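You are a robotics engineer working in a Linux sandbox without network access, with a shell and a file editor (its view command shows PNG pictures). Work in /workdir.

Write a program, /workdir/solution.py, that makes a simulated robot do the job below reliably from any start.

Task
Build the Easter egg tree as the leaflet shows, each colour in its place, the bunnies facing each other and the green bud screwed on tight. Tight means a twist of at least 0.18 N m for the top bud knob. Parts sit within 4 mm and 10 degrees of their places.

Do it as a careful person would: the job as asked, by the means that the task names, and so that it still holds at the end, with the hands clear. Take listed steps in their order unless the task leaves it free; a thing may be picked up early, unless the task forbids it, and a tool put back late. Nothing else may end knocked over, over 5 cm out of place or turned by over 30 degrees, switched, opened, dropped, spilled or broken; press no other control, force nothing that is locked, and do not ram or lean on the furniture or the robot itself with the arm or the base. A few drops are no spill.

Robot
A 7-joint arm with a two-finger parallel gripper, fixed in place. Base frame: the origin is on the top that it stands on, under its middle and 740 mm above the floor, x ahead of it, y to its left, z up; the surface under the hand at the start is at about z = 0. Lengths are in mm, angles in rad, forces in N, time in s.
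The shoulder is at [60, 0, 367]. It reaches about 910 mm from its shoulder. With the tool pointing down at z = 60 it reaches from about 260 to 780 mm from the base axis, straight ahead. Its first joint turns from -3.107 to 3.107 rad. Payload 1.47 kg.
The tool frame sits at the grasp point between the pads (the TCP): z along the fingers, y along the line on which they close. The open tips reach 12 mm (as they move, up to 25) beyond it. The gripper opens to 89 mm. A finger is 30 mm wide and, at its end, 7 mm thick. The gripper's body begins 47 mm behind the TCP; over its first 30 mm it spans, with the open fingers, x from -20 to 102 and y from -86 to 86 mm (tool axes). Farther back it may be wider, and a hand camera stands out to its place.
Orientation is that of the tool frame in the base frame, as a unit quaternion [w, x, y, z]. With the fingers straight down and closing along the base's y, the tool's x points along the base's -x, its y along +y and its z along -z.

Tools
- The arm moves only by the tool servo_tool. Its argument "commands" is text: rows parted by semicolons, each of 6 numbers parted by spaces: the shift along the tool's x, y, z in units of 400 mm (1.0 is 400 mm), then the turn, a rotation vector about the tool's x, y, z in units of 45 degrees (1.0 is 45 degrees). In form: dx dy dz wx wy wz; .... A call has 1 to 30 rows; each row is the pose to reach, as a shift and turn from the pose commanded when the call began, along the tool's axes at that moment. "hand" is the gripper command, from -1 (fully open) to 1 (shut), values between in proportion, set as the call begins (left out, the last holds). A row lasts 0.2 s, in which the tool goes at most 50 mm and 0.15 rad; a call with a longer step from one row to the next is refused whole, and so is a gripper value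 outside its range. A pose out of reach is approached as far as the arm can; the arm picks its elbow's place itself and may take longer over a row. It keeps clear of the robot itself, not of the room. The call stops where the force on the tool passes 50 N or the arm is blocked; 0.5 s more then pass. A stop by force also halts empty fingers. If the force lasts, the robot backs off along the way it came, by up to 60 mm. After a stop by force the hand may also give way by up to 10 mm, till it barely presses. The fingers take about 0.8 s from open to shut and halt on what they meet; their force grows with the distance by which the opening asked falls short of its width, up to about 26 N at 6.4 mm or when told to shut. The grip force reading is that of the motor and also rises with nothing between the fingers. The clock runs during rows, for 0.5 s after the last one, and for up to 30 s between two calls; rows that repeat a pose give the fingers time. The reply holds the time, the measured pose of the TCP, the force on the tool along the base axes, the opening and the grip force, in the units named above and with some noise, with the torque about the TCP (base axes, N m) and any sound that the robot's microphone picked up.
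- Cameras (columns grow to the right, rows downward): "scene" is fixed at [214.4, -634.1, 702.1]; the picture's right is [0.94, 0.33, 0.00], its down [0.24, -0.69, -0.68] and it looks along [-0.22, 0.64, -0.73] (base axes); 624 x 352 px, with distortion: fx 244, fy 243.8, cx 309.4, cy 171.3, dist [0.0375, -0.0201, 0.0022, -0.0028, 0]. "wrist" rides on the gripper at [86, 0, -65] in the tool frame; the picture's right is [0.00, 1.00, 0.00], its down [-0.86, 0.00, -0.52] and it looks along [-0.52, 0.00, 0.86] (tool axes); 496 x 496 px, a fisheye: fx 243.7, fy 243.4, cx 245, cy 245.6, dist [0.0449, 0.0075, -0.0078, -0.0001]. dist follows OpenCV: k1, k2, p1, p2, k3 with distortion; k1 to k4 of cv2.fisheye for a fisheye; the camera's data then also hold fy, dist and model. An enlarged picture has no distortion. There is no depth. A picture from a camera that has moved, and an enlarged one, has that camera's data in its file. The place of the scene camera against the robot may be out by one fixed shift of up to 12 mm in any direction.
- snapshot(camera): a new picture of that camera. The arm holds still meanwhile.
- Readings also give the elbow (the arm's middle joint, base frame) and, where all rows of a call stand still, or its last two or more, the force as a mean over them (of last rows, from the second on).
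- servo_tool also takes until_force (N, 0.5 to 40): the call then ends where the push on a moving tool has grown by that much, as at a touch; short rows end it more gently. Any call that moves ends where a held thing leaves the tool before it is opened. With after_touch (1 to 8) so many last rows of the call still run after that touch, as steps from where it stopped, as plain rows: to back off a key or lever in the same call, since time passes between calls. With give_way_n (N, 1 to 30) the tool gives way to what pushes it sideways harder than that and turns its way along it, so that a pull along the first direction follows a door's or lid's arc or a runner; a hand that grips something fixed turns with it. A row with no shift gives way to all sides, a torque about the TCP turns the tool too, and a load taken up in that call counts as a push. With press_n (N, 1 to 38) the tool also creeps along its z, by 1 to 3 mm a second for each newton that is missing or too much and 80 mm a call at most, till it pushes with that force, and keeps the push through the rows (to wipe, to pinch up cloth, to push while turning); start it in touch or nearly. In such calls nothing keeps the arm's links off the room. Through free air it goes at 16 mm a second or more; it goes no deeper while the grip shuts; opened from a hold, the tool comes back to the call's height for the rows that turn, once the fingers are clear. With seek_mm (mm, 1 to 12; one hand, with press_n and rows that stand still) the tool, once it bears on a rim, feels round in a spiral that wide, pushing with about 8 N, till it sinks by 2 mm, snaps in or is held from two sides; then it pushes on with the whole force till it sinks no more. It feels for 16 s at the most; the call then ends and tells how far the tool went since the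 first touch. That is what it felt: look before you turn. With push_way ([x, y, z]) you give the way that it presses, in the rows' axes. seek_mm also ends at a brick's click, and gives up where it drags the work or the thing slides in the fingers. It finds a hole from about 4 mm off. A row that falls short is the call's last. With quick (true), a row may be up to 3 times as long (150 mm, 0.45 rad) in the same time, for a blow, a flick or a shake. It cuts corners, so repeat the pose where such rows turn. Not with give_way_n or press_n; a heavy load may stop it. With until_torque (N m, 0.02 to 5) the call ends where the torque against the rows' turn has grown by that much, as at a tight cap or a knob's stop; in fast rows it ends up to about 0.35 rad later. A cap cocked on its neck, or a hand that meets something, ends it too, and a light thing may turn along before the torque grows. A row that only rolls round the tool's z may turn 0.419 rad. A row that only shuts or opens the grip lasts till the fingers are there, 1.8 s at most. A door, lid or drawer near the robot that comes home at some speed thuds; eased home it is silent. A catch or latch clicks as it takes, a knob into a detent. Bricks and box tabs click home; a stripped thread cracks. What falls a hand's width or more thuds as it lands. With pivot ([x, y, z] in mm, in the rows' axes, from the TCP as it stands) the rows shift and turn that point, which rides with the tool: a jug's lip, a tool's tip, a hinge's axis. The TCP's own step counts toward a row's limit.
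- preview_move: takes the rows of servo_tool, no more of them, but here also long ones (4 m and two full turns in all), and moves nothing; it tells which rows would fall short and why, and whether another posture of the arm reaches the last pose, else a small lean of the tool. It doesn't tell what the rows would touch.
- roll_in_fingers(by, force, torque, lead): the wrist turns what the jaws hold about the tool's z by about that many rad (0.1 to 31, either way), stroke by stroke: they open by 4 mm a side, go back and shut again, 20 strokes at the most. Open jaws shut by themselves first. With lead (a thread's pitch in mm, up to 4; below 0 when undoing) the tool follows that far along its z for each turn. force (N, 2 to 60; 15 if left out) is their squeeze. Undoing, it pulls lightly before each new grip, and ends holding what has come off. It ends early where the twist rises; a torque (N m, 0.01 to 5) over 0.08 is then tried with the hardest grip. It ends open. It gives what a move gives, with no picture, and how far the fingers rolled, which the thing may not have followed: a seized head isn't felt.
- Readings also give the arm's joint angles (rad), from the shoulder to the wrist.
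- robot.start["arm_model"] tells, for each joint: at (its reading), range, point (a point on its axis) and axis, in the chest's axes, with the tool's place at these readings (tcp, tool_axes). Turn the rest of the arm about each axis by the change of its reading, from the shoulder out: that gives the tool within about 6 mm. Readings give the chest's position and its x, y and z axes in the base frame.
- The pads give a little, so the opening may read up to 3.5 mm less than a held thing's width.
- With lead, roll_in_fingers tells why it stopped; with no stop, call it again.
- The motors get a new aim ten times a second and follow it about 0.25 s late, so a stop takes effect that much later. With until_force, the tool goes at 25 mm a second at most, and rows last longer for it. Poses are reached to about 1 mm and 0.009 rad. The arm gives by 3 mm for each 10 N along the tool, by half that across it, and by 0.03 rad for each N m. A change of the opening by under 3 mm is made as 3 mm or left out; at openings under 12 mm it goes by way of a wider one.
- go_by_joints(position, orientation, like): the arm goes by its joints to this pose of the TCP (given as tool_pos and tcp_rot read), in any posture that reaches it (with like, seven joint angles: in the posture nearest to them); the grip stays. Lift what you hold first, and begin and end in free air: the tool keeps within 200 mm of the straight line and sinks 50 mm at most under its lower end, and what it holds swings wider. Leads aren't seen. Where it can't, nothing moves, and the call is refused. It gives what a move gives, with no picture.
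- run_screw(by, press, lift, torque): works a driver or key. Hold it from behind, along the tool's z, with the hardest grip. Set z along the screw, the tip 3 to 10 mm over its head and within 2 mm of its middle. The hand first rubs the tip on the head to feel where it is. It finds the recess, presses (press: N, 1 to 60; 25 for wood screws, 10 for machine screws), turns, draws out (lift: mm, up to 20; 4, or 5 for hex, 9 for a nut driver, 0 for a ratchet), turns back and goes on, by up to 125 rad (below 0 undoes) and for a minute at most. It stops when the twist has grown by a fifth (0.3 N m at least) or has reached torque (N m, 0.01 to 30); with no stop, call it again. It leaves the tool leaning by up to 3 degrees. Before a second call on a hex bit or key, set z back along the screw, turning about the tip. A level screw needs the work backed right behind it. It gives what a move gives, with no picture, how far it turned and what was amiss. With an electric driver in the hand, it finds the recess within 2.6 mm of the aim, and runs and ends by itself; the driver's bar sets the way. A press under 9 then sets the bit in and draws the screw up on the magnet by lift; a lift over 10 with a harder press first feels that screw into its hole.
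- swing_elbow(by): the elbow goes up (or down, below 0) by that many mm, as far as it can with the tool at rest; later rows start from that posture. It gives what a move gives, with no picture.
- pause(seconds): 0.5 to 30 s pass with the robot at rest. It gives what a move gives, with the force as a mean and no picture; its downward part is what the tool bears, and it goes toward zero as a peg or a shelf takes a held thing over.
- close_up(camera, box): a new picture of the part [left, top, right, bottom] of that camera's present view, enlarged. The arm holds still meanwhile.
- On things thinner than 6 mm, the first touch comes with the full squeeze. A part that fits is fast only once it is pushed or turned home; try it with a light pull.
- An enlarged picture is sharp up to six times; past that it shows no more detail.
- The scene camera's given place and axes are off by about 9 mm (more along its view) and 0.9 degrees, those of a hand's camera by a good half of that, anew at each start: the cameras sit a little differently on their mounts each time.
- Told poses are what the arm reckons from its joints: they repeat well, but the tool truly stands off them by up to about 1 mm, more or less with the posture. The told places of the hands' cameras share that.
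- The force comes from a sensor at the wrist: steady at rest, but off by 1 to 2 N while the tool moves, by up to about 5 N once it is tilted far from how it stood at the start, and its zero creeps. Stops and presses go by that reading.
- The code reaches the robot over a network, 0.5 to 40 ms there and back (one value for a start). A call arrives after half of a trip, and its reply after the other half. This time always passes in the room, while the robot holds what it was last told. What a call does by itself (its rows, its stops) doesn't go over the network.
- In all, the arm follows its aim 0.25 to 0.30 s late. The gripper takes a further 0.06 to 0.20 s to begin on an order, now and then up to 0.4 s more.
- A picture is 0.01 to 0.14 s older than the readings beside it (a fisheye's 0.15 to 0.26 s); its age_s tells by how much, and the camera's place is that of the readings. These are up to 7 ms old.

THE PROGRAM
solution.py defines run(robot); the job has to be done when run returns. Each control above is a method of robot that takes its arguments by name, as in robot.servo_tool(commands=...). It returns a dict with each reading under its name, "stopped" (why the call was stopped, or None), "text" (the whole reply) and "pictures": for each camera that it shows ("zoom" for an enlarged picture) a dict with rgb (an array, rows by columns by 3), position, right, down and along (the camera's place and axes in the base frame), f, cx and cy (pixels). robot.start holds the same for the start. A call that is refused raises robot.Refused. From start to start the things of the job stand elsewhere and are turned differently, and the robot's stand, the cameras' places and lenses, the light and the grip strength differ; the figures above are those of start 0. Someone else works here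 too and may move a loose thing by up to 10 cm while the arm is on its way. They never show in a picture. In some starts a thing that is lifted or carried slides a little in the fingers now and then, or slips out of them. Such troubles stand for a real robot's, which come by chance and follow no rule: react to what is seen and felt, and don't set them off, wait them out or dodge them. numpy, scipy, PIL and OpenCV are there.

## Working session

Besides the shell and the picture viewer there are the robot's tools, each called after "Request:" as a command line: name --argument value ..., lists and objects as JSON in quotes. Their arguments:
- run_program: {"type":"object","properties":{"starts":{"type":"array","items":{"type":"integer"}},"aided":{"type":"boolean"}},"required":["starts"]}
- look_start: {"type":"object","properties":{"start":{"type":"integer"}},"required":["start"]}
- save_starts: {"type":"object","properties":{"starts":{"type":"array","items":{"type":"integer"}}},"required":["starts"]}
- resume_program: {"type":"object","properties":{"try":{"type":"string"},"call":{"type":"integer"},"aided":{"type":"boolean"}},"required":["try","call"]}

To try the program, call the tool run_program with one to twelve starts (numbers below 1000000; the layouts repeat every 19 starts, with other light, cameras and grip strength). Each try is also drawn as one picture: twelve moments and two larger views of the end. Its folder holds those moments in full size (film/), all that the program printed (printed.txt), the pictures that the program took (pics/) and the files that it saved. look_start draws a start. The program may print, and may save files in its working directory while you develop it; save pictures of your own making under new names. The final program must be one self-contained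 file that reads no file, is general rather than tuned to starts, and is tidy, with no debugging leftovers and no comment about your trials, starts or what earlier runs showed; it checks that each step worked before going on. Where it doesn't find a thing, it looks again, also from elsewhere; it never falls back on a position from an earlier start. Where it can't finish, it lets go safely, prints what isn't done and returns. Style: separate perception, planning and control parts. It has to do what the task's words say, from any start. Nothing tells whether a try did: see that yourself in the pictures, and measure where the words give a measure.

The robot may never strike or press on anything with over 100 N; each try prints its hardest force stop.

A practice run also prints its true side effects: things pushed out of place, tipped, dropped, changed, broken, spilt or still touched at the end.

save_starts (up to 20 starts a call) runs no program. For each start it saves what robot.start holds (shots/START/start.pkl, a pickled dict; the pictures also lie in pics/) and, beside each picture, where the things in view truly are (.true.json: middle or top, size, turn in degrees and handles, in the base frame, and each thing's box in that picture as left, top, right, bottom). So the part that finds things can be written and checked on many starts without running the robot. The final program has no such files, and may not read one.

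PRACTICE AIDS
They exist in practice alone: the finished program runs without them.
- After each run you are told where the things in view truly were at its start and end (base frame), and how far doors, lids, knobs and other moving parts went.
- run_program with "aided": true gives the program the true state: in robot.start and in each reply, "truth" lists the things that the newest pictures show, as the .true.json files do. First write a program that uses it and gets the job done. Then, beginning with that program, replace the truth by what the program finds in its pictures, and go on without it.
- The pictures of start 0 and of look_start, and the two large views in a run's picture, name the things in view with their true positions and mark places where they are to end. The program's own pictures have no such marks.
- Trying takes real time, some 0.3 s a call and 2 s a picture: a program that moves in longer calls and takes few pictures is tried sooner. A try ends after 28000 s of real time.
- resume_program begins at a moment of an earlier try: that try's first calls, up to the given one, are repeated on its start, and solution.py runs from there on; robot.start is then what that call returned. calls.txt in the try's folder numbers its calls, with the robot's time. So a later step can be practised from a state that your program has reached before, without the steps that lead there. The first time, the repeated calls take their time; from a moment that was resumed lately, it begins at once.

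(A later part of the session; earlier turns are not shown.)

```bash
cd /workdir && sed -n 1,380p src/d_planning.py
```

```text
# ======================================================================================
# Planning
# ======================================================================================

# ---- The arm ------------------------------------------------------------------------------------

UP = np.array([0.0, 0.0, 1.0])
DOWN = pose(rotation=np.diag([1.0, -1.0, -1.0]))
SHOULDER = np.array([60.0, 0.0, 367.0])
UPPER_ARM, FOREARM, WRIST_TO_TOOL = np.array([[52.5, 0, 293], [-77.5, 0, 342.5], [-76, 0, 247]])
JOINT_LIMITS = np.array([[-3.05, -2.02, -3.05, -0.05, -3.05, -1.65, -3.05], [3.05, 2.05, 3.05, 3.15, 3.05, 3.1, 3.05]])


def from_polar(polar):
    """The tool's pose for (azimuth, radius, height, spin, tilt, roll) about the arm's first axis.

    With no spin the camera is on the far side of the hand; with a tilt above 0 it is raised.
    """
    azimuth, radius, height, spin, tilt, roll = polar
    return (pose(FIRST_AXIS) @ turn("z", azimuth) @ shift(radius, 0, height)
            @ turn("z", spin) @ DOWN @ turn("y", tilt) @ turn("x", roll))


def to_polar(tool):
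    offset = tool[:3, 3] - FIRST_AXIS
    azimuth = heading(offset)
    spin, tilt, roll = Rotation.from_matrix((DOWN @ turn("z", -azimuth) @ tool)[:3, :3]).as_euler("ZYX", degrees=True)
    return np.array([azimuth, norm(offset[:2]), offset[2], -spin, tilt, roll])


def polar_line(start, end, step, angle_step):
    """Poses evenly spaced from one polar place to another, without the first."""
    probe = [from_polar(polar) for polar in np.linspace(start, end, 7)]
    moves = np.array([to_vector(inv(a) @ b) for a, b in zip(probe, probe[1:])])
    count = 6 * max(norm(moves[:, :3], axis=1).max() / step, np.degrees(norm(moves[:, 3:], axis=1).max()) / angle_step)
    return [from_polar(polar) for polar in np.linspace(start, end, int(count) + 2)[1:]]


def joint_turns(axis, angles):
    return Rotation.from_rotvec(np.multiply.outer(angles, np.eye(3)[axis])).as_matrix()


def postures(tool):
    """Joint angles (rad) that put the tool there with the arm off the pole, for a range of angles of the last joint."""
    last = np.linspace(-3, 3, 61)
    wrist = tool[:3, :3] @ np.diag([-1.0, -1.0, 1.0]) @ joint_turns(2, -last)
    reach = tool[:3, 3] - wrist @ WRIST_TO_TOOL - SHOULDER
    line, upper, fore = unit(reach), norm(UPPER_ARM), norm(FOREARM)
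    bend = ((reach * reach).sum(1) - upper**2 - fore**2) / (2 * upper * fore)
    elbow = np.arccos(bend.clip(-1, 1)) + np.arctan2(*UPPER_ARM[::2]) - np.arctan2(*FOREARM[::2])
    span = UPPER_ARM + joint_turns(1, elbow) @ FOREARM
    lean = np.arctan2(span[:, 0], span[:, 2])
    along = (line * wrist[:, :, 1]).sum(1)
    across = wrist[:, :, 1] - along[:, None] * line
    swivel = -along / np.tan(elbow - lean) / (norm(across, axis=1) + 1e-9)
    found = []
    for side in (1, -1):
        out = (swivel[:, None] * unit(across)
               + side * np.sqrt((1 - swivel**2).clip(0))[:, None] * np.cross(line, unit(across)))
        arm = np.stack([out, np.cross(line, out), line], -1) @ joint_turns(1, -lean)
        rest = (arm @ joint_turns(1, elbow)).transpose(0, 2, 1) @ wrist
        spine = np.r_[np.linspace(0 * reach, arm @ UPPER_ARM, 4), np.linspace(arm @ UPPER_ARM, reach, 6)] + SHOULDER
        off_pole = norm(spine[..., :2] - POLE, axis=-1).min(0) > 115
        for sign in (1, -1):
            joints = np.c_[np.arctan2(sign * arm[:, 1, 2], sign * arm[:, 0, 2]), sign * np.arccos(arm[:, 2, 2].clip(-1, 1)),
                           np.arctan2(sign * arm[:, 2, 1], -sign * arm[:, 2, 0]), elbow,
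                           np.arctan2(-rest[:, 0, 1], rest[:, 1, 1]), np.arctan2(-rest[:, 2, 0], rest[:, 2, 2]), last]
            found.append(joints[(abs(bend) < 1) & (abs(swivel) < 1) & off_pole])
    joints = np.vstack(found)
    return joints[((joints > JOINT_LIMITS[0]) & (joints < JOINT_LIMITS[1])).all(1)]


def swivel(joints):
    """How far the elbow is swung out of the upright plane, as the joints show it."""
    return np.degrees(np.hypot(joints[..., 2], joints[..., 4] / 2))


def awkwardness(joints):
    """A cost for an elbow that is swung out, stretched or folded up, and for a wrist that is nearly straight."""
    elbow, bend = joints[3], joints[5] * np.cos(joints[4])
    return (swivel(joints) / 28) ** 2 + max(0, 4 * (0.9 - elbow), 30 * (elbow - 3.05)) + 12 * np.clip(0.25 - bend, 0, 0.3)


def likely_posture(tool):
    """The posture with the elbow most nearly up, or None if the tool's pose is out of reach."""
    joints = postures(tool)
    joints = joints[abs(wrap(np.degrees(joints[:, 0]) - heading(tool[:3, 3] - FIRST_AXIS))) < 110]
    return joints[swivel(joints).argmin()] if len(joints) else None


def skeleton(joints):
    """The turns of all links, and the places of the elbow and the wrist."""
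    turns = list(itertools.accumulate((joint_turns(2 - i % 2, angle) for i, angle in enumerate(joints)), np.matmul))
    elbow = SHOULDER + turns[2] @ UPPER_ARM
    return turns, elbow, elbow + turns[3] @ FOREARM


def tool_at(joints):
    turns, _, wrist = skeleton(joints)
    return pose(wrist + turns[5] @ WRIST_TO_TOOL, turns[6] * [-1, -1, 1])


def tracked(joints, tools):
    """The postures in which the arm follows these poses: it moves its joints as little as it can."""
    for aim in tools:
        for _ in range(3):
            (turns, elbow, wrist), tool = skeleton(joints), tool_at(joints)
            axes = np.array([frame[:, 2 - i % 2] for i, frame in enumerate(turns)])
            pivots = np.array([SHOULDER, SHOULDER, SHOULDER, elbow, wrist, wrist, tool[:3, 3]])
            rates = np.c_[np.cross(axes, tool[:3, 3] - pivots) / 300, axes]
            miss = np.r_[(aim - tool)[:3, 3] / 300, to_vector(aim @ inv(tool))[3:]]
            step = rates @ np.linalg.solve(rates.T @ rates + 1e-4 * np.eye(6), miss)
            joints = (joints + step / max(1, abs(step).max() / 0.15)).clip(*JOINT_LIMITS)
        yield joints


def link_balls(joints):
    """Balls (x, y, z, radius) along the forearm and the wrist."""
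    turns, elbow, wrist = skeleton(joints)
    flange = wrist + turns[5] @ (WRIST_TO_TOOL * [1, 0, 0])
    balls = np.r_[np.linspace([*elbow, 85], [*wrist, 65], 7), np.linspace([*wrist, 65], [*flange, 55], 3)]
    if abs(joints[5]) < 0.35:  # a nearly straight wrist may swing round to any side of the tool
        balls = np.r_[balls, moved_balls(pose(flange, turns[5]), np.c_[circle(76, n=8), np.full((8, 2), [0, 60])])]
    return balls


# ---- Keeping clear ------------------------------------------------------------------------------


def box_balls(low, high, spacing, radius=0.0):
    """Balls spread over the faces of a box."""
    axes = [np.linspace(a, b, int(np.ceil(abs(b - a) / spacing)) + 1) for a, b in zip(low, high)]
    points = np.stack(np.meshgrid(*axes), -1).reshape(-1, 3)
    points = points[(np.isclose(points, low) | np.isclose(points, high)).any(1)]
    return np.c_[points, np.full(len(points), radius)]


HOUSING_BALLS = np.vstack([
    box_balls((-19, -50, -49), (25, 50, -77), 13, 2), box_balls((-34, -48, -81), (34, 48, -145), 17, 4),
    box_balls((-52, -30, -84), (-36, 30, -114), 15, 3), np.linspace((90, 0, -78, 24), (38, 0, -125, 16), 5),
    np.linspace((0, 0, -165, 46), (0, 0, -250, 46), 4)])
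SIGHT_LINE = np.linspace((*CAMERA_MOUNT[:3, 3], 0), (26, 0, -8, 0), 12)


@functools.cache
def finger_balls(gap):
    inner, tip = gap / 2, fingertip(gap)
    knuckle = min(inner + 47, 84)
    bends = [(inner + 12, tip - 30), (inner + 22, tip - 38), (knuckle, tip - 62), (knuckle - 5, tip - 90)]
    link = np.vstack([np.linspace(a, b, 4) for a, b in zip(bends, bends[1:])])
    balls = np.vstack([box_balls((-13.5, inner + 2, tip - 2), (13.5, inner + 5, tip - 44), 6, 2),
                       box_balls((-14, inner + 11, tip - 22), (14, inner + 11, tip - 44), 9, 2),
                       [(x, inner + 5 + back / 3, tip - back, 2) for x in (-14, -7, 0, 7, 14) for back in (9, 15)],
                       [(x, y, z, 3) for x in (-16, 0, 16) for y, z in link]])
    return np.r_[balls, balls * [1, -1, 1, 1]]


def part_balls(kind):
    balls = []
    for piece in kind.blocks:
        radius = min(piece.half.min(), 8)
        local = box_balls(radius - piece.half, piece.half - radius, 12, radius)
        balls.append(np.c_[apply(piece.frame, local[:, :3]), local[:, 3]])
    return np.vstack(balls)


def moved_balls(frame, balls):
    return np.c_[apply(frame, balls[:, :3]), balls[:, 3]]


def arm_balls(tool, gap):
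    """The hand and the forearm as they are likely to be with the tool at that pose."""
    return np.r_[moved_balls(tool, np.r_[finger_balls(round(gap)), HOUSING_BALLS]), link_balls(likely_posture(tool))]


class Obstacles:
    """Distances from balls to some things, and to the walls and furniture that stand round the table."""

    FAR, OPEN_RADIUS = 60.0, 420.0

    def __init__(self, things, table=None):
        blocks = [(thing.pose @ piece.frame, piece) for thing in things for piece in thing.kind.blocks]
        self.table = table
        self.centres = np.array([frame[:3, 3] for frame, _ in blocks])
        self.axes = np.array([frame[:3, :3] for frame, _ in blocks])
        self.halves = np.array([piece.half for _, piece in blocks])
        self.corners = np.array([piece.corner for _, piece in blocks])
        self.extents = np.einsum("bij,bj->bi", abs(self.axes), self.halves)

    def distances(self, balls):
        points, radii = balls[:, :3], balls[:, 3]
        low, high = (points - radii[:, None]).min(0) - self.FAR, (points + radii[:, None]).max(0) + self.FAR
        near = ((self.centres + self.extents > low) & (self.centres - self.extents < high)).all(1)
        nearest = np.full(len(balls), np.inf)
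        if near.any():
            corners = self.corners[near, None]
            out = abs((points - self.centres[near, None]) @ self.axes[near]) - self.halves[near, None]
            x, y, z = out[..., 0] + corners, out[..., 1] + corners, out[..., 2]
            side = np.hypot(x.clip(0), y.clip(0)) + np.maximum(x, y).clip(max=0) - corners
            nearest = (np.hypot(side.clip(0), z.clip(0)) + np.maximum(side, z).clip(max=0)).min(0)
        if self.table:
            within = self.OPEN_RADIUS - norm(points[:, :2] - FIRST_AXIS[:2], axis=1)
            nearest = np.minimum(nearest, np.maximum(self.table.headroom(points), within))
        return np.minimum(nearest - radii, self.FAR)


def in_the_way(parts, balls):
    return [part for part in parts if Obstacles([part]).distances(balls).min() < 8]


class Space:
    """The room that the hand and the arm have among the things on the table."""

    def __init__(self, things, table, reserved=None):
        """Nothing is to be put down among the balls reserved."""
        self.room, self.base = Obstacles(things, table), Obstacles([Thing(ROBOT_BASE, UPRIGHT)])
        self.reserved, self.known_efforts = reserved, {}

    def clearance(self, tool, gap, load=None, joints=None):
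        """The least distance of the hand, its load (balls in the tool's frame) and the arm from anything."""
        fingers, housing = moved_balls(tool, finger_balls(round(gap))), moved_balls(tool, HOUSING_BALLS)
        hand = np.r_[fingers, housing]
        gaps = [self.room.distances(hand).min(), self.base.distances(hand).min() - 5,
                (housing[:, 2] - housing[:, 3]).min(), (fingers[:, 2] - fingers[:, 3]).min() + 12]
        if load is not None:
            load = moved_balls(tool, load)
            gaps += [self.room.distances(load).min(), self.base.distances(load).min()]
        return min(gaps + ([] if joints is None else [self.arm_clearance(joints)]))

    def arm_clearance(self, joints):
        links = link_balls(joints)
        return min(self.room.distances(links).min(), (links[:, 2] - links[:, 3]).min())

    def free_run(self, joints, tools):
        """How many of these poses the arm can follow from its posture before its links stray too near to something."""
        floor = min(self.arm_clearance(joints) - 1, 8)
        for count, (posture, tool) in enumerate(zip(tracked(joints, tools), tools)):
            room = self.arm_clearance(posture)
            if room < floor:
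                plain = likely_posture(tool)
                if plain is None or room < min(self.arm_clearance(plain) - 6, 8):
                    return count
        return len(tools)

    def effort(self, tools, gap):
        """A cost for working at these poses, from tightness, awkward reach and a blocked view; None if it can't be."""
        key = (gap, np.round(tools, 3).tobytes())
        if key not in self.known_efforts:
            self.known_efforts[key] = self.reckon_effort(tools, gap)
        return self.known_efforts[key]

    def reckon_effort(self, tools, gap, least=2.0):
        spin = abs(to_polar(tools[0])[3])
        if spin > 166:
            return None
        tightest, strain = Obstacles.FAR, 0.0
        for i, tool in enumerate(tools):
            joints = None
            if i in (0, len(tools) - 1):
                joints = likely_posture(tool) if self.clearance(tool, gap) >= least else None
                if joints is None or swivel(joints) > 75:
                    return None
                strain = max(strain, awkwardness(joints))
            tightest = min(tightest, self.clearance(tool, gap, joints=joints))
            if tightest < least:
                return None
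        sight = self.room.distances(np.vstack([moved_balls(tool, SIGHT_LINE) for tool in tools[-3:]])).min()
        return strain + (spin / 115) ** 4 + max(0, 11 - tightest) ** 2 / 10 + np.clip(14 - sight, 0, 12) / 2

    def free_spots(self, kind, near, count=4):
        """Roomy places on the table, within easy reach, for a part of that kind; a long one may fit only some ways round."""
        spots = np.array([from_polar((azimuth, radius, 0, 0, 0, 0))[:3, 3]
                          for azimuth in range(-110, 111, 5) for radius in range(280, 600, 30)])
        balls = np.c_[spots + [0, 0, 12], np.full(len(spots), kind.radius + 20)]
        room = np.minimum(self.room.distances(balls), self.room.table.margin(spots) - kind.radius - 60)
        if self.reserved is not None:
            apart = norm(balls[:, None, :3] - self.reserved[:, :3], axis=2) - self.reserved[:, 3] - balls[:, 3:]
            room = np.minimum(room, apart.min(1) - kind.radius)
        chosen = []
        for i in np.argsort(norm(spots - near, axis=1) / 25 + abs(norm(spots - FIRST_AXIS, axis=1) - 400) / 25 - room):
            if room[i] > min(0, 50 - kind.radius) and all(norm(spots[i] - other) > 70 for other in chosen):
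                chosen.append(spots[i])
        return chosen[:count]

    def has_room(self, kind, frame):
        """Whether a part can be put down in that pose."""
        balls = moved_balls(frame, part_balls(kind))
        if self.reserved is not None and Obstacles([Thing(kind, frame)]).distances(self.reserved).min() < 20:
            return False
        return self.room.distances(balls).min() > 12 and self.room.table.margin(balls[:, :3]).min() > 50


# ---- Routes -------------------------------------------------------------------------------------


def explore(start, goal, is_clear):
    """A free way between two hemmed-in polar places, or None: random trees grow from both till they meet."""
    chance, scale = np.random.default_rng(0), np.array([5, 1, 1, 1.2, 2.5, 2.5])
    trees = [[[start]], [[goal]]]

    def nearest(tree, place):
        return tree[norm((np.array([path[-1] for path in tree]) - place) * scale, axis=1).argmin()]

    for attempt in range(3000):
        side = attempt % 2
        aim = trees[side][0][0] + chance.normal(0, [40, 120, 150, 50, 20, 0]) * chance.uniform(0.3, 1.3)
        aim[3] = np.clip(aim[3], -170, 170)
        path = nearest(trees[side], aim)
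        path = path + [path[-1] + unit((aim - path[-1]) * scale) / scale * chance.uniform(15, 50)]
        if is_clear(*path[-2:]):
            trees[side].append(path)
            other = nearest(trees[1 - side], path[-1])
            if is_clear(path[-1], other[-1]):
                ahead, places = (path + other[::-1])[::1 - 2 * side], []
                while len(ahead) > 1:
                    ahead = ahead[next((i for i in range(len(ahead) - 1, 1, -1) if is_clear(ahead[0], ahead[i])), 1):]
                    places.append(ahead[0])
                return places
    return None


def routes(space, start, goal, gap, load=None):
    """Collision-free lists of polar places from start to goal, the plain and roomy ones first."""
    ends = [from_polar(start), from_polar(goal)]
    end_room = [min(space.clearance(tool, gap, load, likely_posture(tool)) - 1.5, 5) for tool in ends]
    if likely_posture(ends[1]) is None or end_room[1] < -2:
        return

    @functools.cache
    def room_along(a, b, plenty):
        for tool in polar_line(np.array(a), np.array(b), 14, 4):
            needed = min([plenty] + [room + plenty / 130 * norm(tool[:2, 3] - end[:2, 3]) for room, end in zip(end_room, ends)])
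            joints = likely_posture(tool)
            if joints is None or space.clearance(tool, gap, load, joints) < needed:
                return False
        return True

    def is_clear(a, b, plenty=20):
        return room_along(tuple(a), tuple(b), plenty)

    def raised(polar, height, radii=(0, 1e3)):
        return np.r_[polar[0], np.clip(polar[1], *radii), max(polar[2], height), polar[3:]]

    if is_clear(start, goal):
        yield [goal]
    for height, radii, lift in itertools.product(
            (110, 170, 240, 300, 360, 420), ((240, 650), (330, 450), (340, 350), (430, 450)), (1e3, 40)):
        up, down = ([end, raised(end, min(height, end[2] + lift)), raised(end, height, radii)] for end in (start, goal))
        legs = [(a, b) for a, b in itertools.pairwise(up + down[::-1]) if abs(b - a).max() > 0.01]
        if all(is_clear(*leg) for leg in legs):
            yield [b for _, b in legs]
    for plenty in (18, 12, 7):
        places = explore(start, goal, functools.partial(is_clear, plenty=plenty))
        if places:
            yield places


def hubs(polar):
    """Polar places high above the table, those near this one first."""
    azimuth, radius, _, spin, tilt, _ = polar
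    near = [(azimuth, np.clip(radius, 345, 400), 380, spin, np.clip(tilt, -10, 31), 0),
            (azimuth, 400, 340, np.clip(spin, -120, 120), 0, 0), (azimuth, 450, 330, spin, tilt, 0)]
    inward = [(share * azimuth, reach, 380, spin / 2, tilt / 2, 0) for share in (0.7, 0.4, 0.1) for reach in (400, 330)]
    return np.array(near + inward)


def unwinding_ways(space, joints, gap, load=None):
    """Chains of postures in free air from a wound-up posture to a plain one, the roomiest first.

    Where the straight ways are blocked, they are bent more and more at random.
    """
    azimuth, _, _, spin, _, _ = to_polar(tool_at(joints))
    chance, found = np.random.default_rng(0), []
    for bend in (0, 0.3, 0.5, 0.7, 0.7, 1, 1):
        for share, radius, height, fold in itertools.product((1, 0.6, 0.2), (345, 420), (380, 450), (0, 0.3, -0.3)):
            plain = likely_posture(from_polar((share * azimuth, radius, height, np.clip(spin, -120, 120), 0, 0)))
            bulge = bend * chance.normal(0, [1, 0.6, 0.6, 0.6, 0.6, 0.6, 0]) + [0, 0, 0, fold, 0, 0, 0]
            chain = (np.linspace(joints, plain, 21) + np.outer(np.sin(np.linspace(0, np.pi, 21)), bulge)).clip(*JOINT_LIMITS)
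```

```bash
cd /workdir && sed -n 380,740p src/d_planning.py
```

```text
            chain = (np.linspace(joints, plain, 21) + np.outer(np.sin(np.linspace(0, np.pi, 21)), bulge)).clip(*JOINT_LIMITS)
            room = min(space.clearance(tool_at(posture), gap, load, posture) for posture in chain[2:])
            if room > 10:
                found.append((share - abs(fold) - 5 * bend + min(room, 40), chain[4::4]))
        if len(found) >= 4:
            break
    return [chain for _, chain in sorted(found, key=lambda way: -way[0])]


def viewpoint(target, distance, spin, tilt):
    """The pose of the tool from which the camera looks straight at the target; farther off where the arm is cramped."""
    tool = from_polar((heading(target - FIRST_AXIS), 0, 0, spin, tilt, 0))
    for extra in (0, 50, 100, 150):
        tool[:3, 3] = target - tool[:3, :3] @ apply(CAMERA_MOUNT, (0, 0, distance + extra))
        joints = likely_posture(tool)
        if joints is not None and joints[3] < 2.97 and swivel(joints) < 50:
            break
    return tool


# ---- Grasps -------------------------------------------------------------------------------------

HOVER = 65.0  # how far from a part the hand stops to look at it
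SEATING_TILTS = (-25, -12, 0, 12, 25, 35, 45, 55, 63, 72)  # further down, the camera would only graze the part's place
TABLE_TILTS = (-45, -40, -35, *SEATING_TILTS)
TABLE_GAP = 1.8  # how near the fingers may come to the table


@dataclass(eq=False)
class Hold:
    """A place to hold a part."""

    point: tuple
    width: float
    floor: float  # how low on the part the fingers may come as it is seated
    turn: tuple = ("z", 0)  # of the closing line from the part's y
    cost: float = 0.0
    pad_x: float = 0.0  # where across the pads it is best held
    pad_depth: float = 12.0  # and how far back from the fingertips
    overhang: float = 0.0  # how much wider the hand has to open to pass the rest of the part
    least_slant: float = 0.0  # of the tool to the part's axis
    slack: float = 0.0  # how much narrower the part may get by turning between the fingers


def holds(kind):
    length, _, height = np.ptp(kind.points, axis=0)
    end_to_end = Hold((0, 0, height / 2), height, 0, ("x", 90), cost=8)
    if kind in EGGS.values():
        return [Hold((0, 0, 16.5), 32.2, 2.5), end_to_end]
    if kind is TULIP:
        return [Hold((0, 0, 23.7), 32, SOCKET_DEPTH + 2.5)]
    if kind is BUD:
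        return [Hold((0, 0, 27), 31.2, 3, pad_depth=19), end_to_end]
    if kind is SHORT_SLEEVE:
        return [Hold((0, 0, 15), 28, 2), end_to_end]
    if kind is LONG_SLEEVE:
        return [Hold((0, 0, 30), 28, 3), Hold((0, 0, 38), 28, 3, cost=0.4, pad_x=-6), end_to_end]
    if kind in BUNNIES:
        tail_and_belly = [Hold((-4.1, y, 22.5), 43, SOCKET_DEPTH + 2, ("z", 90), cost=6, overhang=14, least_slant=50)
                          for y in (-2.5, 2.5)]
        return [Hold((3, 0, 36), 14, SOCKET_DEPTH + 3), Hold((15, 0, 42.5), 14, SOCKET_DEPTH + 3, cost=4), *tail_and_belly]
    return [Hold((x, 0, 7.5), 28, 1.8, cost=abs(x) / 40) for x in (0, 25, 40, 55, 70, 85) if x < length / 2 - 20]


def pad_point(hold, rooms):
    """Where on the pad the hold goes: well inside it, with the fingers off the ground. rooms: (tilt, height) pairs."""
    tip = fingertip(hold.width)
    options = sorted(itertools.product((0, -3, 3, -6, 6, -9, 9, -11, 11), (19, 15, 12, 10, 8, 6.5, 5, 4)),
                     key=lambda option: (option[0] - hold.pad_x) ** 2 / 2 + (hold.pad_depth - option[1]) ** 2)
    for x, depth in options:
        slopes = [(np.sin(np.radians(tilt)), np.cos(np.radians(tilt)), room) for tilt, room in rooms]
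        if all((depth - 2) * cos + 13.5 * abs(sin) + x * sin + 2 <= room for sin, cos, room in slopes):
            return x, tip - depth
    return None


@dataclass(eq=False)
class Transfer:
    """A way to move a part: the tool's pose in the part's frame, the poses of the part, and the way in and out."""

    cost: float
    part: Thing
    hold: Hold
    grasp: np.ndarray
    start: np.ndarray
    goal: np.ndarray
    way_out: np.ndarray
    opening: float


def same_poses(kind, frame):
    """The poses in which a part of that kind looks the same; a round part that lies keeps its y level."""
    period = kind.period or (15 if frame[2, 2] > 0.9 else 360)
    return [frame @ turn("z", angle) for angle in np.arange(0, 360, period)]


def leans(part):
    """The attitudes in which a part may be set down: from each it rocks or falls upright by itself."""
    if part.upright:
        return [UPRIGHT]
    if part.kind in BRANCHES:
        return [turn("x", 48 * np.sign(part.pose[2, 1]))]
    return [turn("y", angle) for angle in (0, 15, -15)]


def settled(kind, frame):
    """Where a part ends that is let go on the table: if it only leans, it tips upright about its lowest point."""
    if frame[2, 2] < (0.5 if kind in BRANCHES else 0.9):
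        return frame
    pivot, upright = kind.points[apply(frame, kind.points)[:, 2].argmin()], turn("z", heading(frame[:2, 0]))
    return shift(*(apply(frame, pivot) - apply(upright, pivot))[:2]) @ upright


def waiting_poses(space, kind, spot, lean, seat=None):
    """Standing poses on a spot; with a seat, those that are turned to the arm about as the seat is."""
    angles = np.arange(0, 360, 15)
    if kind.period and seat is not None:
        angle = heading(seat[:2, 0]) - heading(seat[:3, 3] - FIRST_AXIS) + heading(spot - FIRST_AXIS)
        angles = [angle + play + half_turn for play in (0, -25, 25) for half_turn in range(0, 360, kind.period)]
    frames = [pose(spot) @ turn("z", angle) @ kind.resting(lean) for angle in angles]
    return [frame for frame in frames if space.has_room(kind, frame)]


def lying_poses(space, part, spot):
    """The poses on a spot in which a part lies about as it does now and from which it is easiest to stand up."""
    kind, found = part.kind, []
    attitude = max(kind.lying, key=lambda lying: lying[2, :3] @ part.pose[2, :3])
    for angle in range(0, 360, 45):
        goal = pose(spot) @ turn("z", angle) @ kind.resting(pose(rotation=part.pose[:3, :3]) if kind in BRANCHES else attitude)
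        onward = [waiting_poses(space, kind, spot, lean)[::2] for lean in leans(part) if space.has_room(kind, goal)]
        costs = [transfer.cost for goals in onward for transfer in transfers(space, Thing(kind, goal), goals, 40, TABLE_TILTS)]
        found += [(min(costs), goal)] if costs else []
    return [goal for _, goal in sorted(found, key=lambda option: option[0])[:3]]


def resting_places(space, held, near, gap, opening):
    """Poses on the table in which the held part can be put down, the best first: standing, or else as it hangs."""
    found = []
    for spot, standing, angle in itertools.product(space.free_spots(held.kind, near), (True, False), range(0, 360, 30)):
        tool = pose(spot) @ turn("z", angle) @ (inv(held.pose) if standing else DOWN)
        fingers = moved_balls(tool, finger_balls(round(gap)))[:, 2].min() - 2
        tool = shift(0, 0, -min(fingers, apply(tool @ held.pose, held.kind.points)[:, 2].min())) @ tool
        effort = space.effort([tool, shift(0, 0, 50) @ tool], opening) if tool[2, 2] < -0.15 else None
        if effort is not None and space.has_room(held.kind, tool @ held.pose):
            found.append((effort + 20 * (not standing), tool @ held.pose))
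    return [goal for _, goal in sorted(found, key=lambda option: option[0])[:4]]


def tilt_of(tool):
    return np.degrees(np.arctan2(tool[2, 0], -tool[2, 2]))


def face_grasps(branch):
    """Like grasps, for a branch on its edge or its back: the fingers come over its upper edge, between the pegs."""
    side, pegs = np.sign(branch.pose[2, 1]), np.array([solid.centre[0] for solid in branch.kind.solids[1:]])
    for x, flip in itertools.product((0, -30, 30, -84, 84), (0, 180)):
        if abs(pegs - x).min() > 22 and abs(x) < pegs.max():
            hold = Hold((x, 3 * side, BRANCH_THICKNESS / 2), BRANCH_THICKNESS, 0)
            head_on = shift(*hold.point) @ turn("x", -90 * side) @ turn("z", flip) @ DOWN
            yield abs(x) / 30, hold, head_on @ shift(0, 0, -fingertip(hold.width)), [branch.pose]


def grasps(part, goal, tilts):
    """(cost, hold, grasp, fitting poses of the part) for taking a part and setting it at goal with the tool at a tilt."""
    kind, itself = part.kind, Obstacles([part])
    if kind in BRANCHES and not part.upright:
        yield from face_grasps(part) if goal[2, 2] < 0.9 else ()
        return
    attitude = UPRIGHT if goal[2, 2] > 0.995 else kind.resting(pose(rotation=goal[:3, :3]))
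    on_table = apply(goal, kind.points)[:, 2].min() < 5
    for hold, flip, tilt in itertools.product(holds(kind), (0,) if part.upright and not kind.period else (0, 180), tilts):
        head_on = shift(*hold.point) @ turn(*hold.turn) @ turn("z", flip) @ DOWN
        slant = wrap(tilt - tilt_of(attitude @ head_on))
        aim = head_on @ turn("y", slant)
        starts = [start for start in same_poses(kind, part.pose) if abs((start @ aim)[2, 1]) < 0.2]
        if not starts or abs((attitude @ aim)[2, 1]) > 0.2 or abs(slant) < hold.least_slant:
            continue
        first = starts[0] @ aim
        pad = pad_point(hold, [(tilt_of(first), first[2, 3] - apply(part.pose, kind.points)[:, 2].min() - TABLE_GAP),
                               (tilt, (attitude @ aim)[2, 3] - (TABLE_GAP if on_table else hold.floor))])
        if pad is None or not -50 < tilt_of(first) < 80:
            continue
        grasp = aim @ shift(-pad[0], 0, -pad[1])
        if itself.distances(moved_balls(starts[0] @ grasp, HOUSING_BALLS)).min() >= 3:
            yield hold.cost + (tilt / 35) ** 2 + (fingertip(hold.width) - pad[1] < 6) * 0.5, hold, grasp, starts


def ways_down(space, goals, grasp, width, rise):
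    """For each goal onto which a part can be lowered by rise: (cost, that goal)."""
    heights = np.linspace(0, rise, int(rise / 20) + 2)
    for goal in goals:
        effort = space.effort([shift(0, 0, height) @ goal @ grasp for height in heights], width + 8)
        if effort is not None:
            yield effort, goal


def ways_in(space, starts, grasp, width):
    """For each pose of the part that can be taken: (cost, that pose, the way out, the fingers' opening)."""
    for start in starts:
        tool = start @ grasp
        overhung = space.base.distances(np.array([[*start[:2, 3], 86, 0]]))[0] < 45
        way = unit(UP - tool[:3, 2] * (20 if abs(tool[2, 1]) > 0.3 else 4 if overhung else 0.5))
        for extra, cost in ((13, 0), (7, 1.5)):
            effort = space.effort([pose(way * d) @ tool for d in (0, 15, 35, HOVER)], width + extra)
            if effort is not None:
                yield effort + cost, start, way, width + extra
                break


def cheapest(options, count):
    return sorted(options, key=lambda option: option[0])[:count]


def typical_cost(options):
    """The mean cost of the three cheapest options, with a high price for each that is lacking."""
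    return np.mean(([option[0] for option in cheapest(options, 3)] + [30] * 3)[:3])


def transfers(space, part, goals, rise, tilts):
    """All ways to take a part and lower it by rise onto one of the goals, the best first."""
    found = []
    for cost, hold, grasp, starts in grasps(part, goals[0], tilts) if goals else ():
        width = hold.width + hold.overhang
        places = cheapest(ways_down(space, goals, grasp, width, rise), 3)
        picks = cheapest(ways_in(space, starts, grasp, width), 3) if places else []
        found += [Transfer(cost + pick[0] + place[0], part, hold, grasp, pick[1], place[1], *pick[2:])
                  for pick in picks for place in places]
    return sorted(found, key=lambda transfer: transfer.cost)


def rough_transfers(space, part):
    """Ways to lift out a small part whose holds are blocked: the fingers close on it at any angle, and it may turn."""
    itself, found = Obstacles([part]), []
    points = [holds(part.kind)[0].point] + [(0, 0, 9), (6, 0, 62)] * (part.kind in BUNNIES)
    for point, angle, tilt, aside, depth in itertools.product(
            points, range(0, 360, 15), (-35, -15, 0, 20, 40, 60), (0, -8, 8), (11, 4.5)):
        aim = pose(apply(part.pose, point)) @ turn("z", angle) @ DOWN @ turn("y", tilt)
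        tool = aim @ shift(aside, 0, depth - fingertip(30))
        if moved_balls(tool, finger_balls(30))[:, 2].min() - 2 < TABLE_GAP or space.clearance(tool, 30) < 1:
            continue
        width = next((gap for gap in range(20, 78, 2)
                      if itself.distances(moved_balls(tool, np.r_[finger_balls(gap + 4), HOUSING_BALLS])).min() > 1), None)
        if width:
            hold, grasp = Hold(point, width, 0, slack=width - 12), inv(part.pose) @ tool
            cost = width / 2 + abs(aside) / 4 - depth / 3
            found += [Transfer(cost + effort, part, hold, grasp, part.pose, part.pose, way, opening)
                      for effort, _, way, opening in ways_in(space, [part.pose], grasp, width)]
    return found


def step_transfers(space, part, step, seat):
    """All ways to take a part to the seat of a step, the best first."""
    return transfers(space, part, same_poses(step.kind, seat), step.depth + 30, (0,) if step.kind is BUD else SEATING_TILTS)


def seatings(space, step, seat):
    """The three easiest ways to lower a part onto its seat, wherever it was taken: (cost, the tool's pose, its opening)."""
    found, goals = [], same_poses(step.kind, seat)[::1 if step.kind.period else 2]
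    for cost, hold, grasp, _ in cheapest(grasps(Thing(step.kind, UPRIGHT), seat, SEATING_TILTS), None):
        if len(found) < 3 or cost < found[-1][0]:
            width = hold.width + hold.overhang
            ways = ways_down(space, goals, grasp, width, step.depth + 30)
            found = cheapest(found + [(cost + effort, goal @ grasp, width + 8) for effort, goal in ways], 3)
    return found


def pickings(space, part):
    """All ways to take a part, wherever it is to go: (cost, the tool's pose, its opening)."""
    return [(cost + effort, start @ grasp, opening) for cost, hold, grasp, starts in grasps(part, part.pose, TABLE_TILTS)
            for effort, start, _, opening in ways_in(space, starts, grasp, hold.width + hold.overhang)]


def hemmed_in(scene, steps):
    """The loose parts that will be much harder to take when their turn comes, as the tree will stand in the way."""
    found, around_stand = [], moved_balls(scene.stand.pose, part_balls(STAND)) + [0, 0, 0, 170]
    for part in in_the_way(scene.loose, around_stand):
        turn_of = max(i for i, step in enumerate(steps) if step.kind is part.kind)
        tree = [Thing(step.kind, scene.stand.pose @ step.seat) for step in steps[:turn_of] if step not in scene.built]
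        later = typical_cost(pickings(Space(scene.fixtures() + tree, scene.table), part))
        if later > 8 and later > typical_cost(pickings(Space(scene.fixtures(), scene.table), part)) + 4:
            found.append(part)
    return found


def relay_places(space, part, step, seat):
    """For the spots from which a part is easiest to take to its seat, the poses in which to stand it there."""
    kind, found = part.kind, []
    for spot in space.free_spots(kind, part.centre, 16):
        frames = waiting_poses(space, kind, spot, UPRIGHT, seat)
        for group in [[frame] for frame in frames] if kind.period or not frames else [frames]:
            onward = step_transfers(space, Thing(kind, group[0]), step, seat)[:6]
            if onward and (norm((spot - part.centre)[:2]) > 40 or kind.period and group[0][:3, 0] @ part.pose[:3, 0] < 0.9):
                found.append((np.mean([transfer.cost for transfer in onward]) + 6 - len(onward), group))
    return [group for _, group in cheapest(found, 6)]


# ---- The stand's place --------------------------------------------------------------------------

LOW_SEAT = 50.0  # seats below this height are the ones that may be out of reach
FINGER_ROOM = 15.0  # what is kept free round the stand, so that the parts next to it can still be taken


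def post_grasps(space, frame):
    """The three best (cost, grasp) for lifting the stand by its post; it hangs steadiest if the fingers close along its y."""
    found = []
    for angle, tilt in itertools.product((0, 90, 180, 270), (0, -20, 20, -40, 40)):
        grasp = shift(*POST, POST_TOP - 12) @ turn("z", angle) @ DOWN @ turn("y", tilt)
        effort = space.effort([frame @ grasp, shift(0, 0, HOVER) @ frame @ grasp], 30)
        if effort is not None:
            found.append((effort + abs(tilt) / 8 + angle % 180 / 45, grasp))
    return cheapest(found, 3)


def stand_sweep(start, goal, margin=0.0):
    """The balls that the stand passes through on its way, grown by margin."""
    change, balls = to_vector(inv(start) @ goal), part_balls(STAND) + [0, 0, 0, margin]
    return np.vstack([moved_balls(start @ from_vector(change * share), balls) for share in (0.25, 0.5, 0.75, 1)])


def stand_strain(scene, steps, trapped, frame):
    """How hard it is to reach the trapped parts and the low seats that are still empty, with the stand at frame."""
    things = [scene.leaflet, Thing(STAND, frame)]
    strain = 5 * sum(typical_cost(pickings(Space(things, scene.table), part)) for part in trapped)
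    for step in steps:
        if step.seat[2, 3] < LOW_SEAT and step not in scene.built:
            ways = seatings(Space(things, scene.table), step, frame @ step.seat)
            strain += typical_cost(ways) + 100 * (not ways)
        things.append(Thing(step.kind, frame @ step.seat))
    return strain


def stand_move(scene, steps, trapped, worth):
    """(goal, grasp) for moving the stand to where the work is easier by more than worth; None if there is no such place."""
    if any(step.seat[2, 3] > LOW_SEAT for step in scene.built):
        return None
    start, space, options = scene.stand.pose, Space([scene.leaflet], scene.table), []
    movable = [part for part in scene.loose if part not in trapped]
    seats = np.array([step.seat[:3, 3] for step in steps if step.seat[2, 3] < LOW_SEAT])
    offsets, lifts = [(0, 0), *circle(44, n=8), *circle(90, n=12), *circle(140, n=12)], post_grasps(space, start)
    for offset, angle in itertools.product(offsets, (0, -12, 12, -25, 25)):
        goal = shift(*offset) @ start @ turn("z", angle)
        balls = stand_sweep(start, goal)
        grasp = next((grasp for _, grasp in lifts if space.effort([goal @ grasp], 30) is not None), None)
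        room = min(space.room.distances(balls).min(), scene.table.margin(balls[:, :3]).min())
        if grasp is not None and room > 25 and not in_the_way(trapped, balls):
            crowded = in_the_way(movable, stand_sweep(start, goal, FINGER_ROOM))
            cost = norm(offset) / 20 + abs(angle) / 20 + sum(3 + part.kind.radius / 8 for part in crowded)
            crowding = (230 - norm((apply(goal, seats) - FIRST_AXIS)[:, :2], axis=1)).clip(0).max() / 4
            crowding += sum(max(0, 250 - norm((part.centre - goal[:3, 3])[:2])) / 8 for part in trapped)
            options.append((cost + crowding, cost, goal, grasp))
    options = [(stand_strain(scene, steps, trapped, goal) + cost, goal, grasp)
               for _, cost, goal, grasp in cheapest(options, 20 if trapped else 10)]
    for strain, goal, grasp in cheapest(options, 1):
        if strain + worth < stand_strain(scene, steps, trapped, start):
            return goal, grasp
    return None
```

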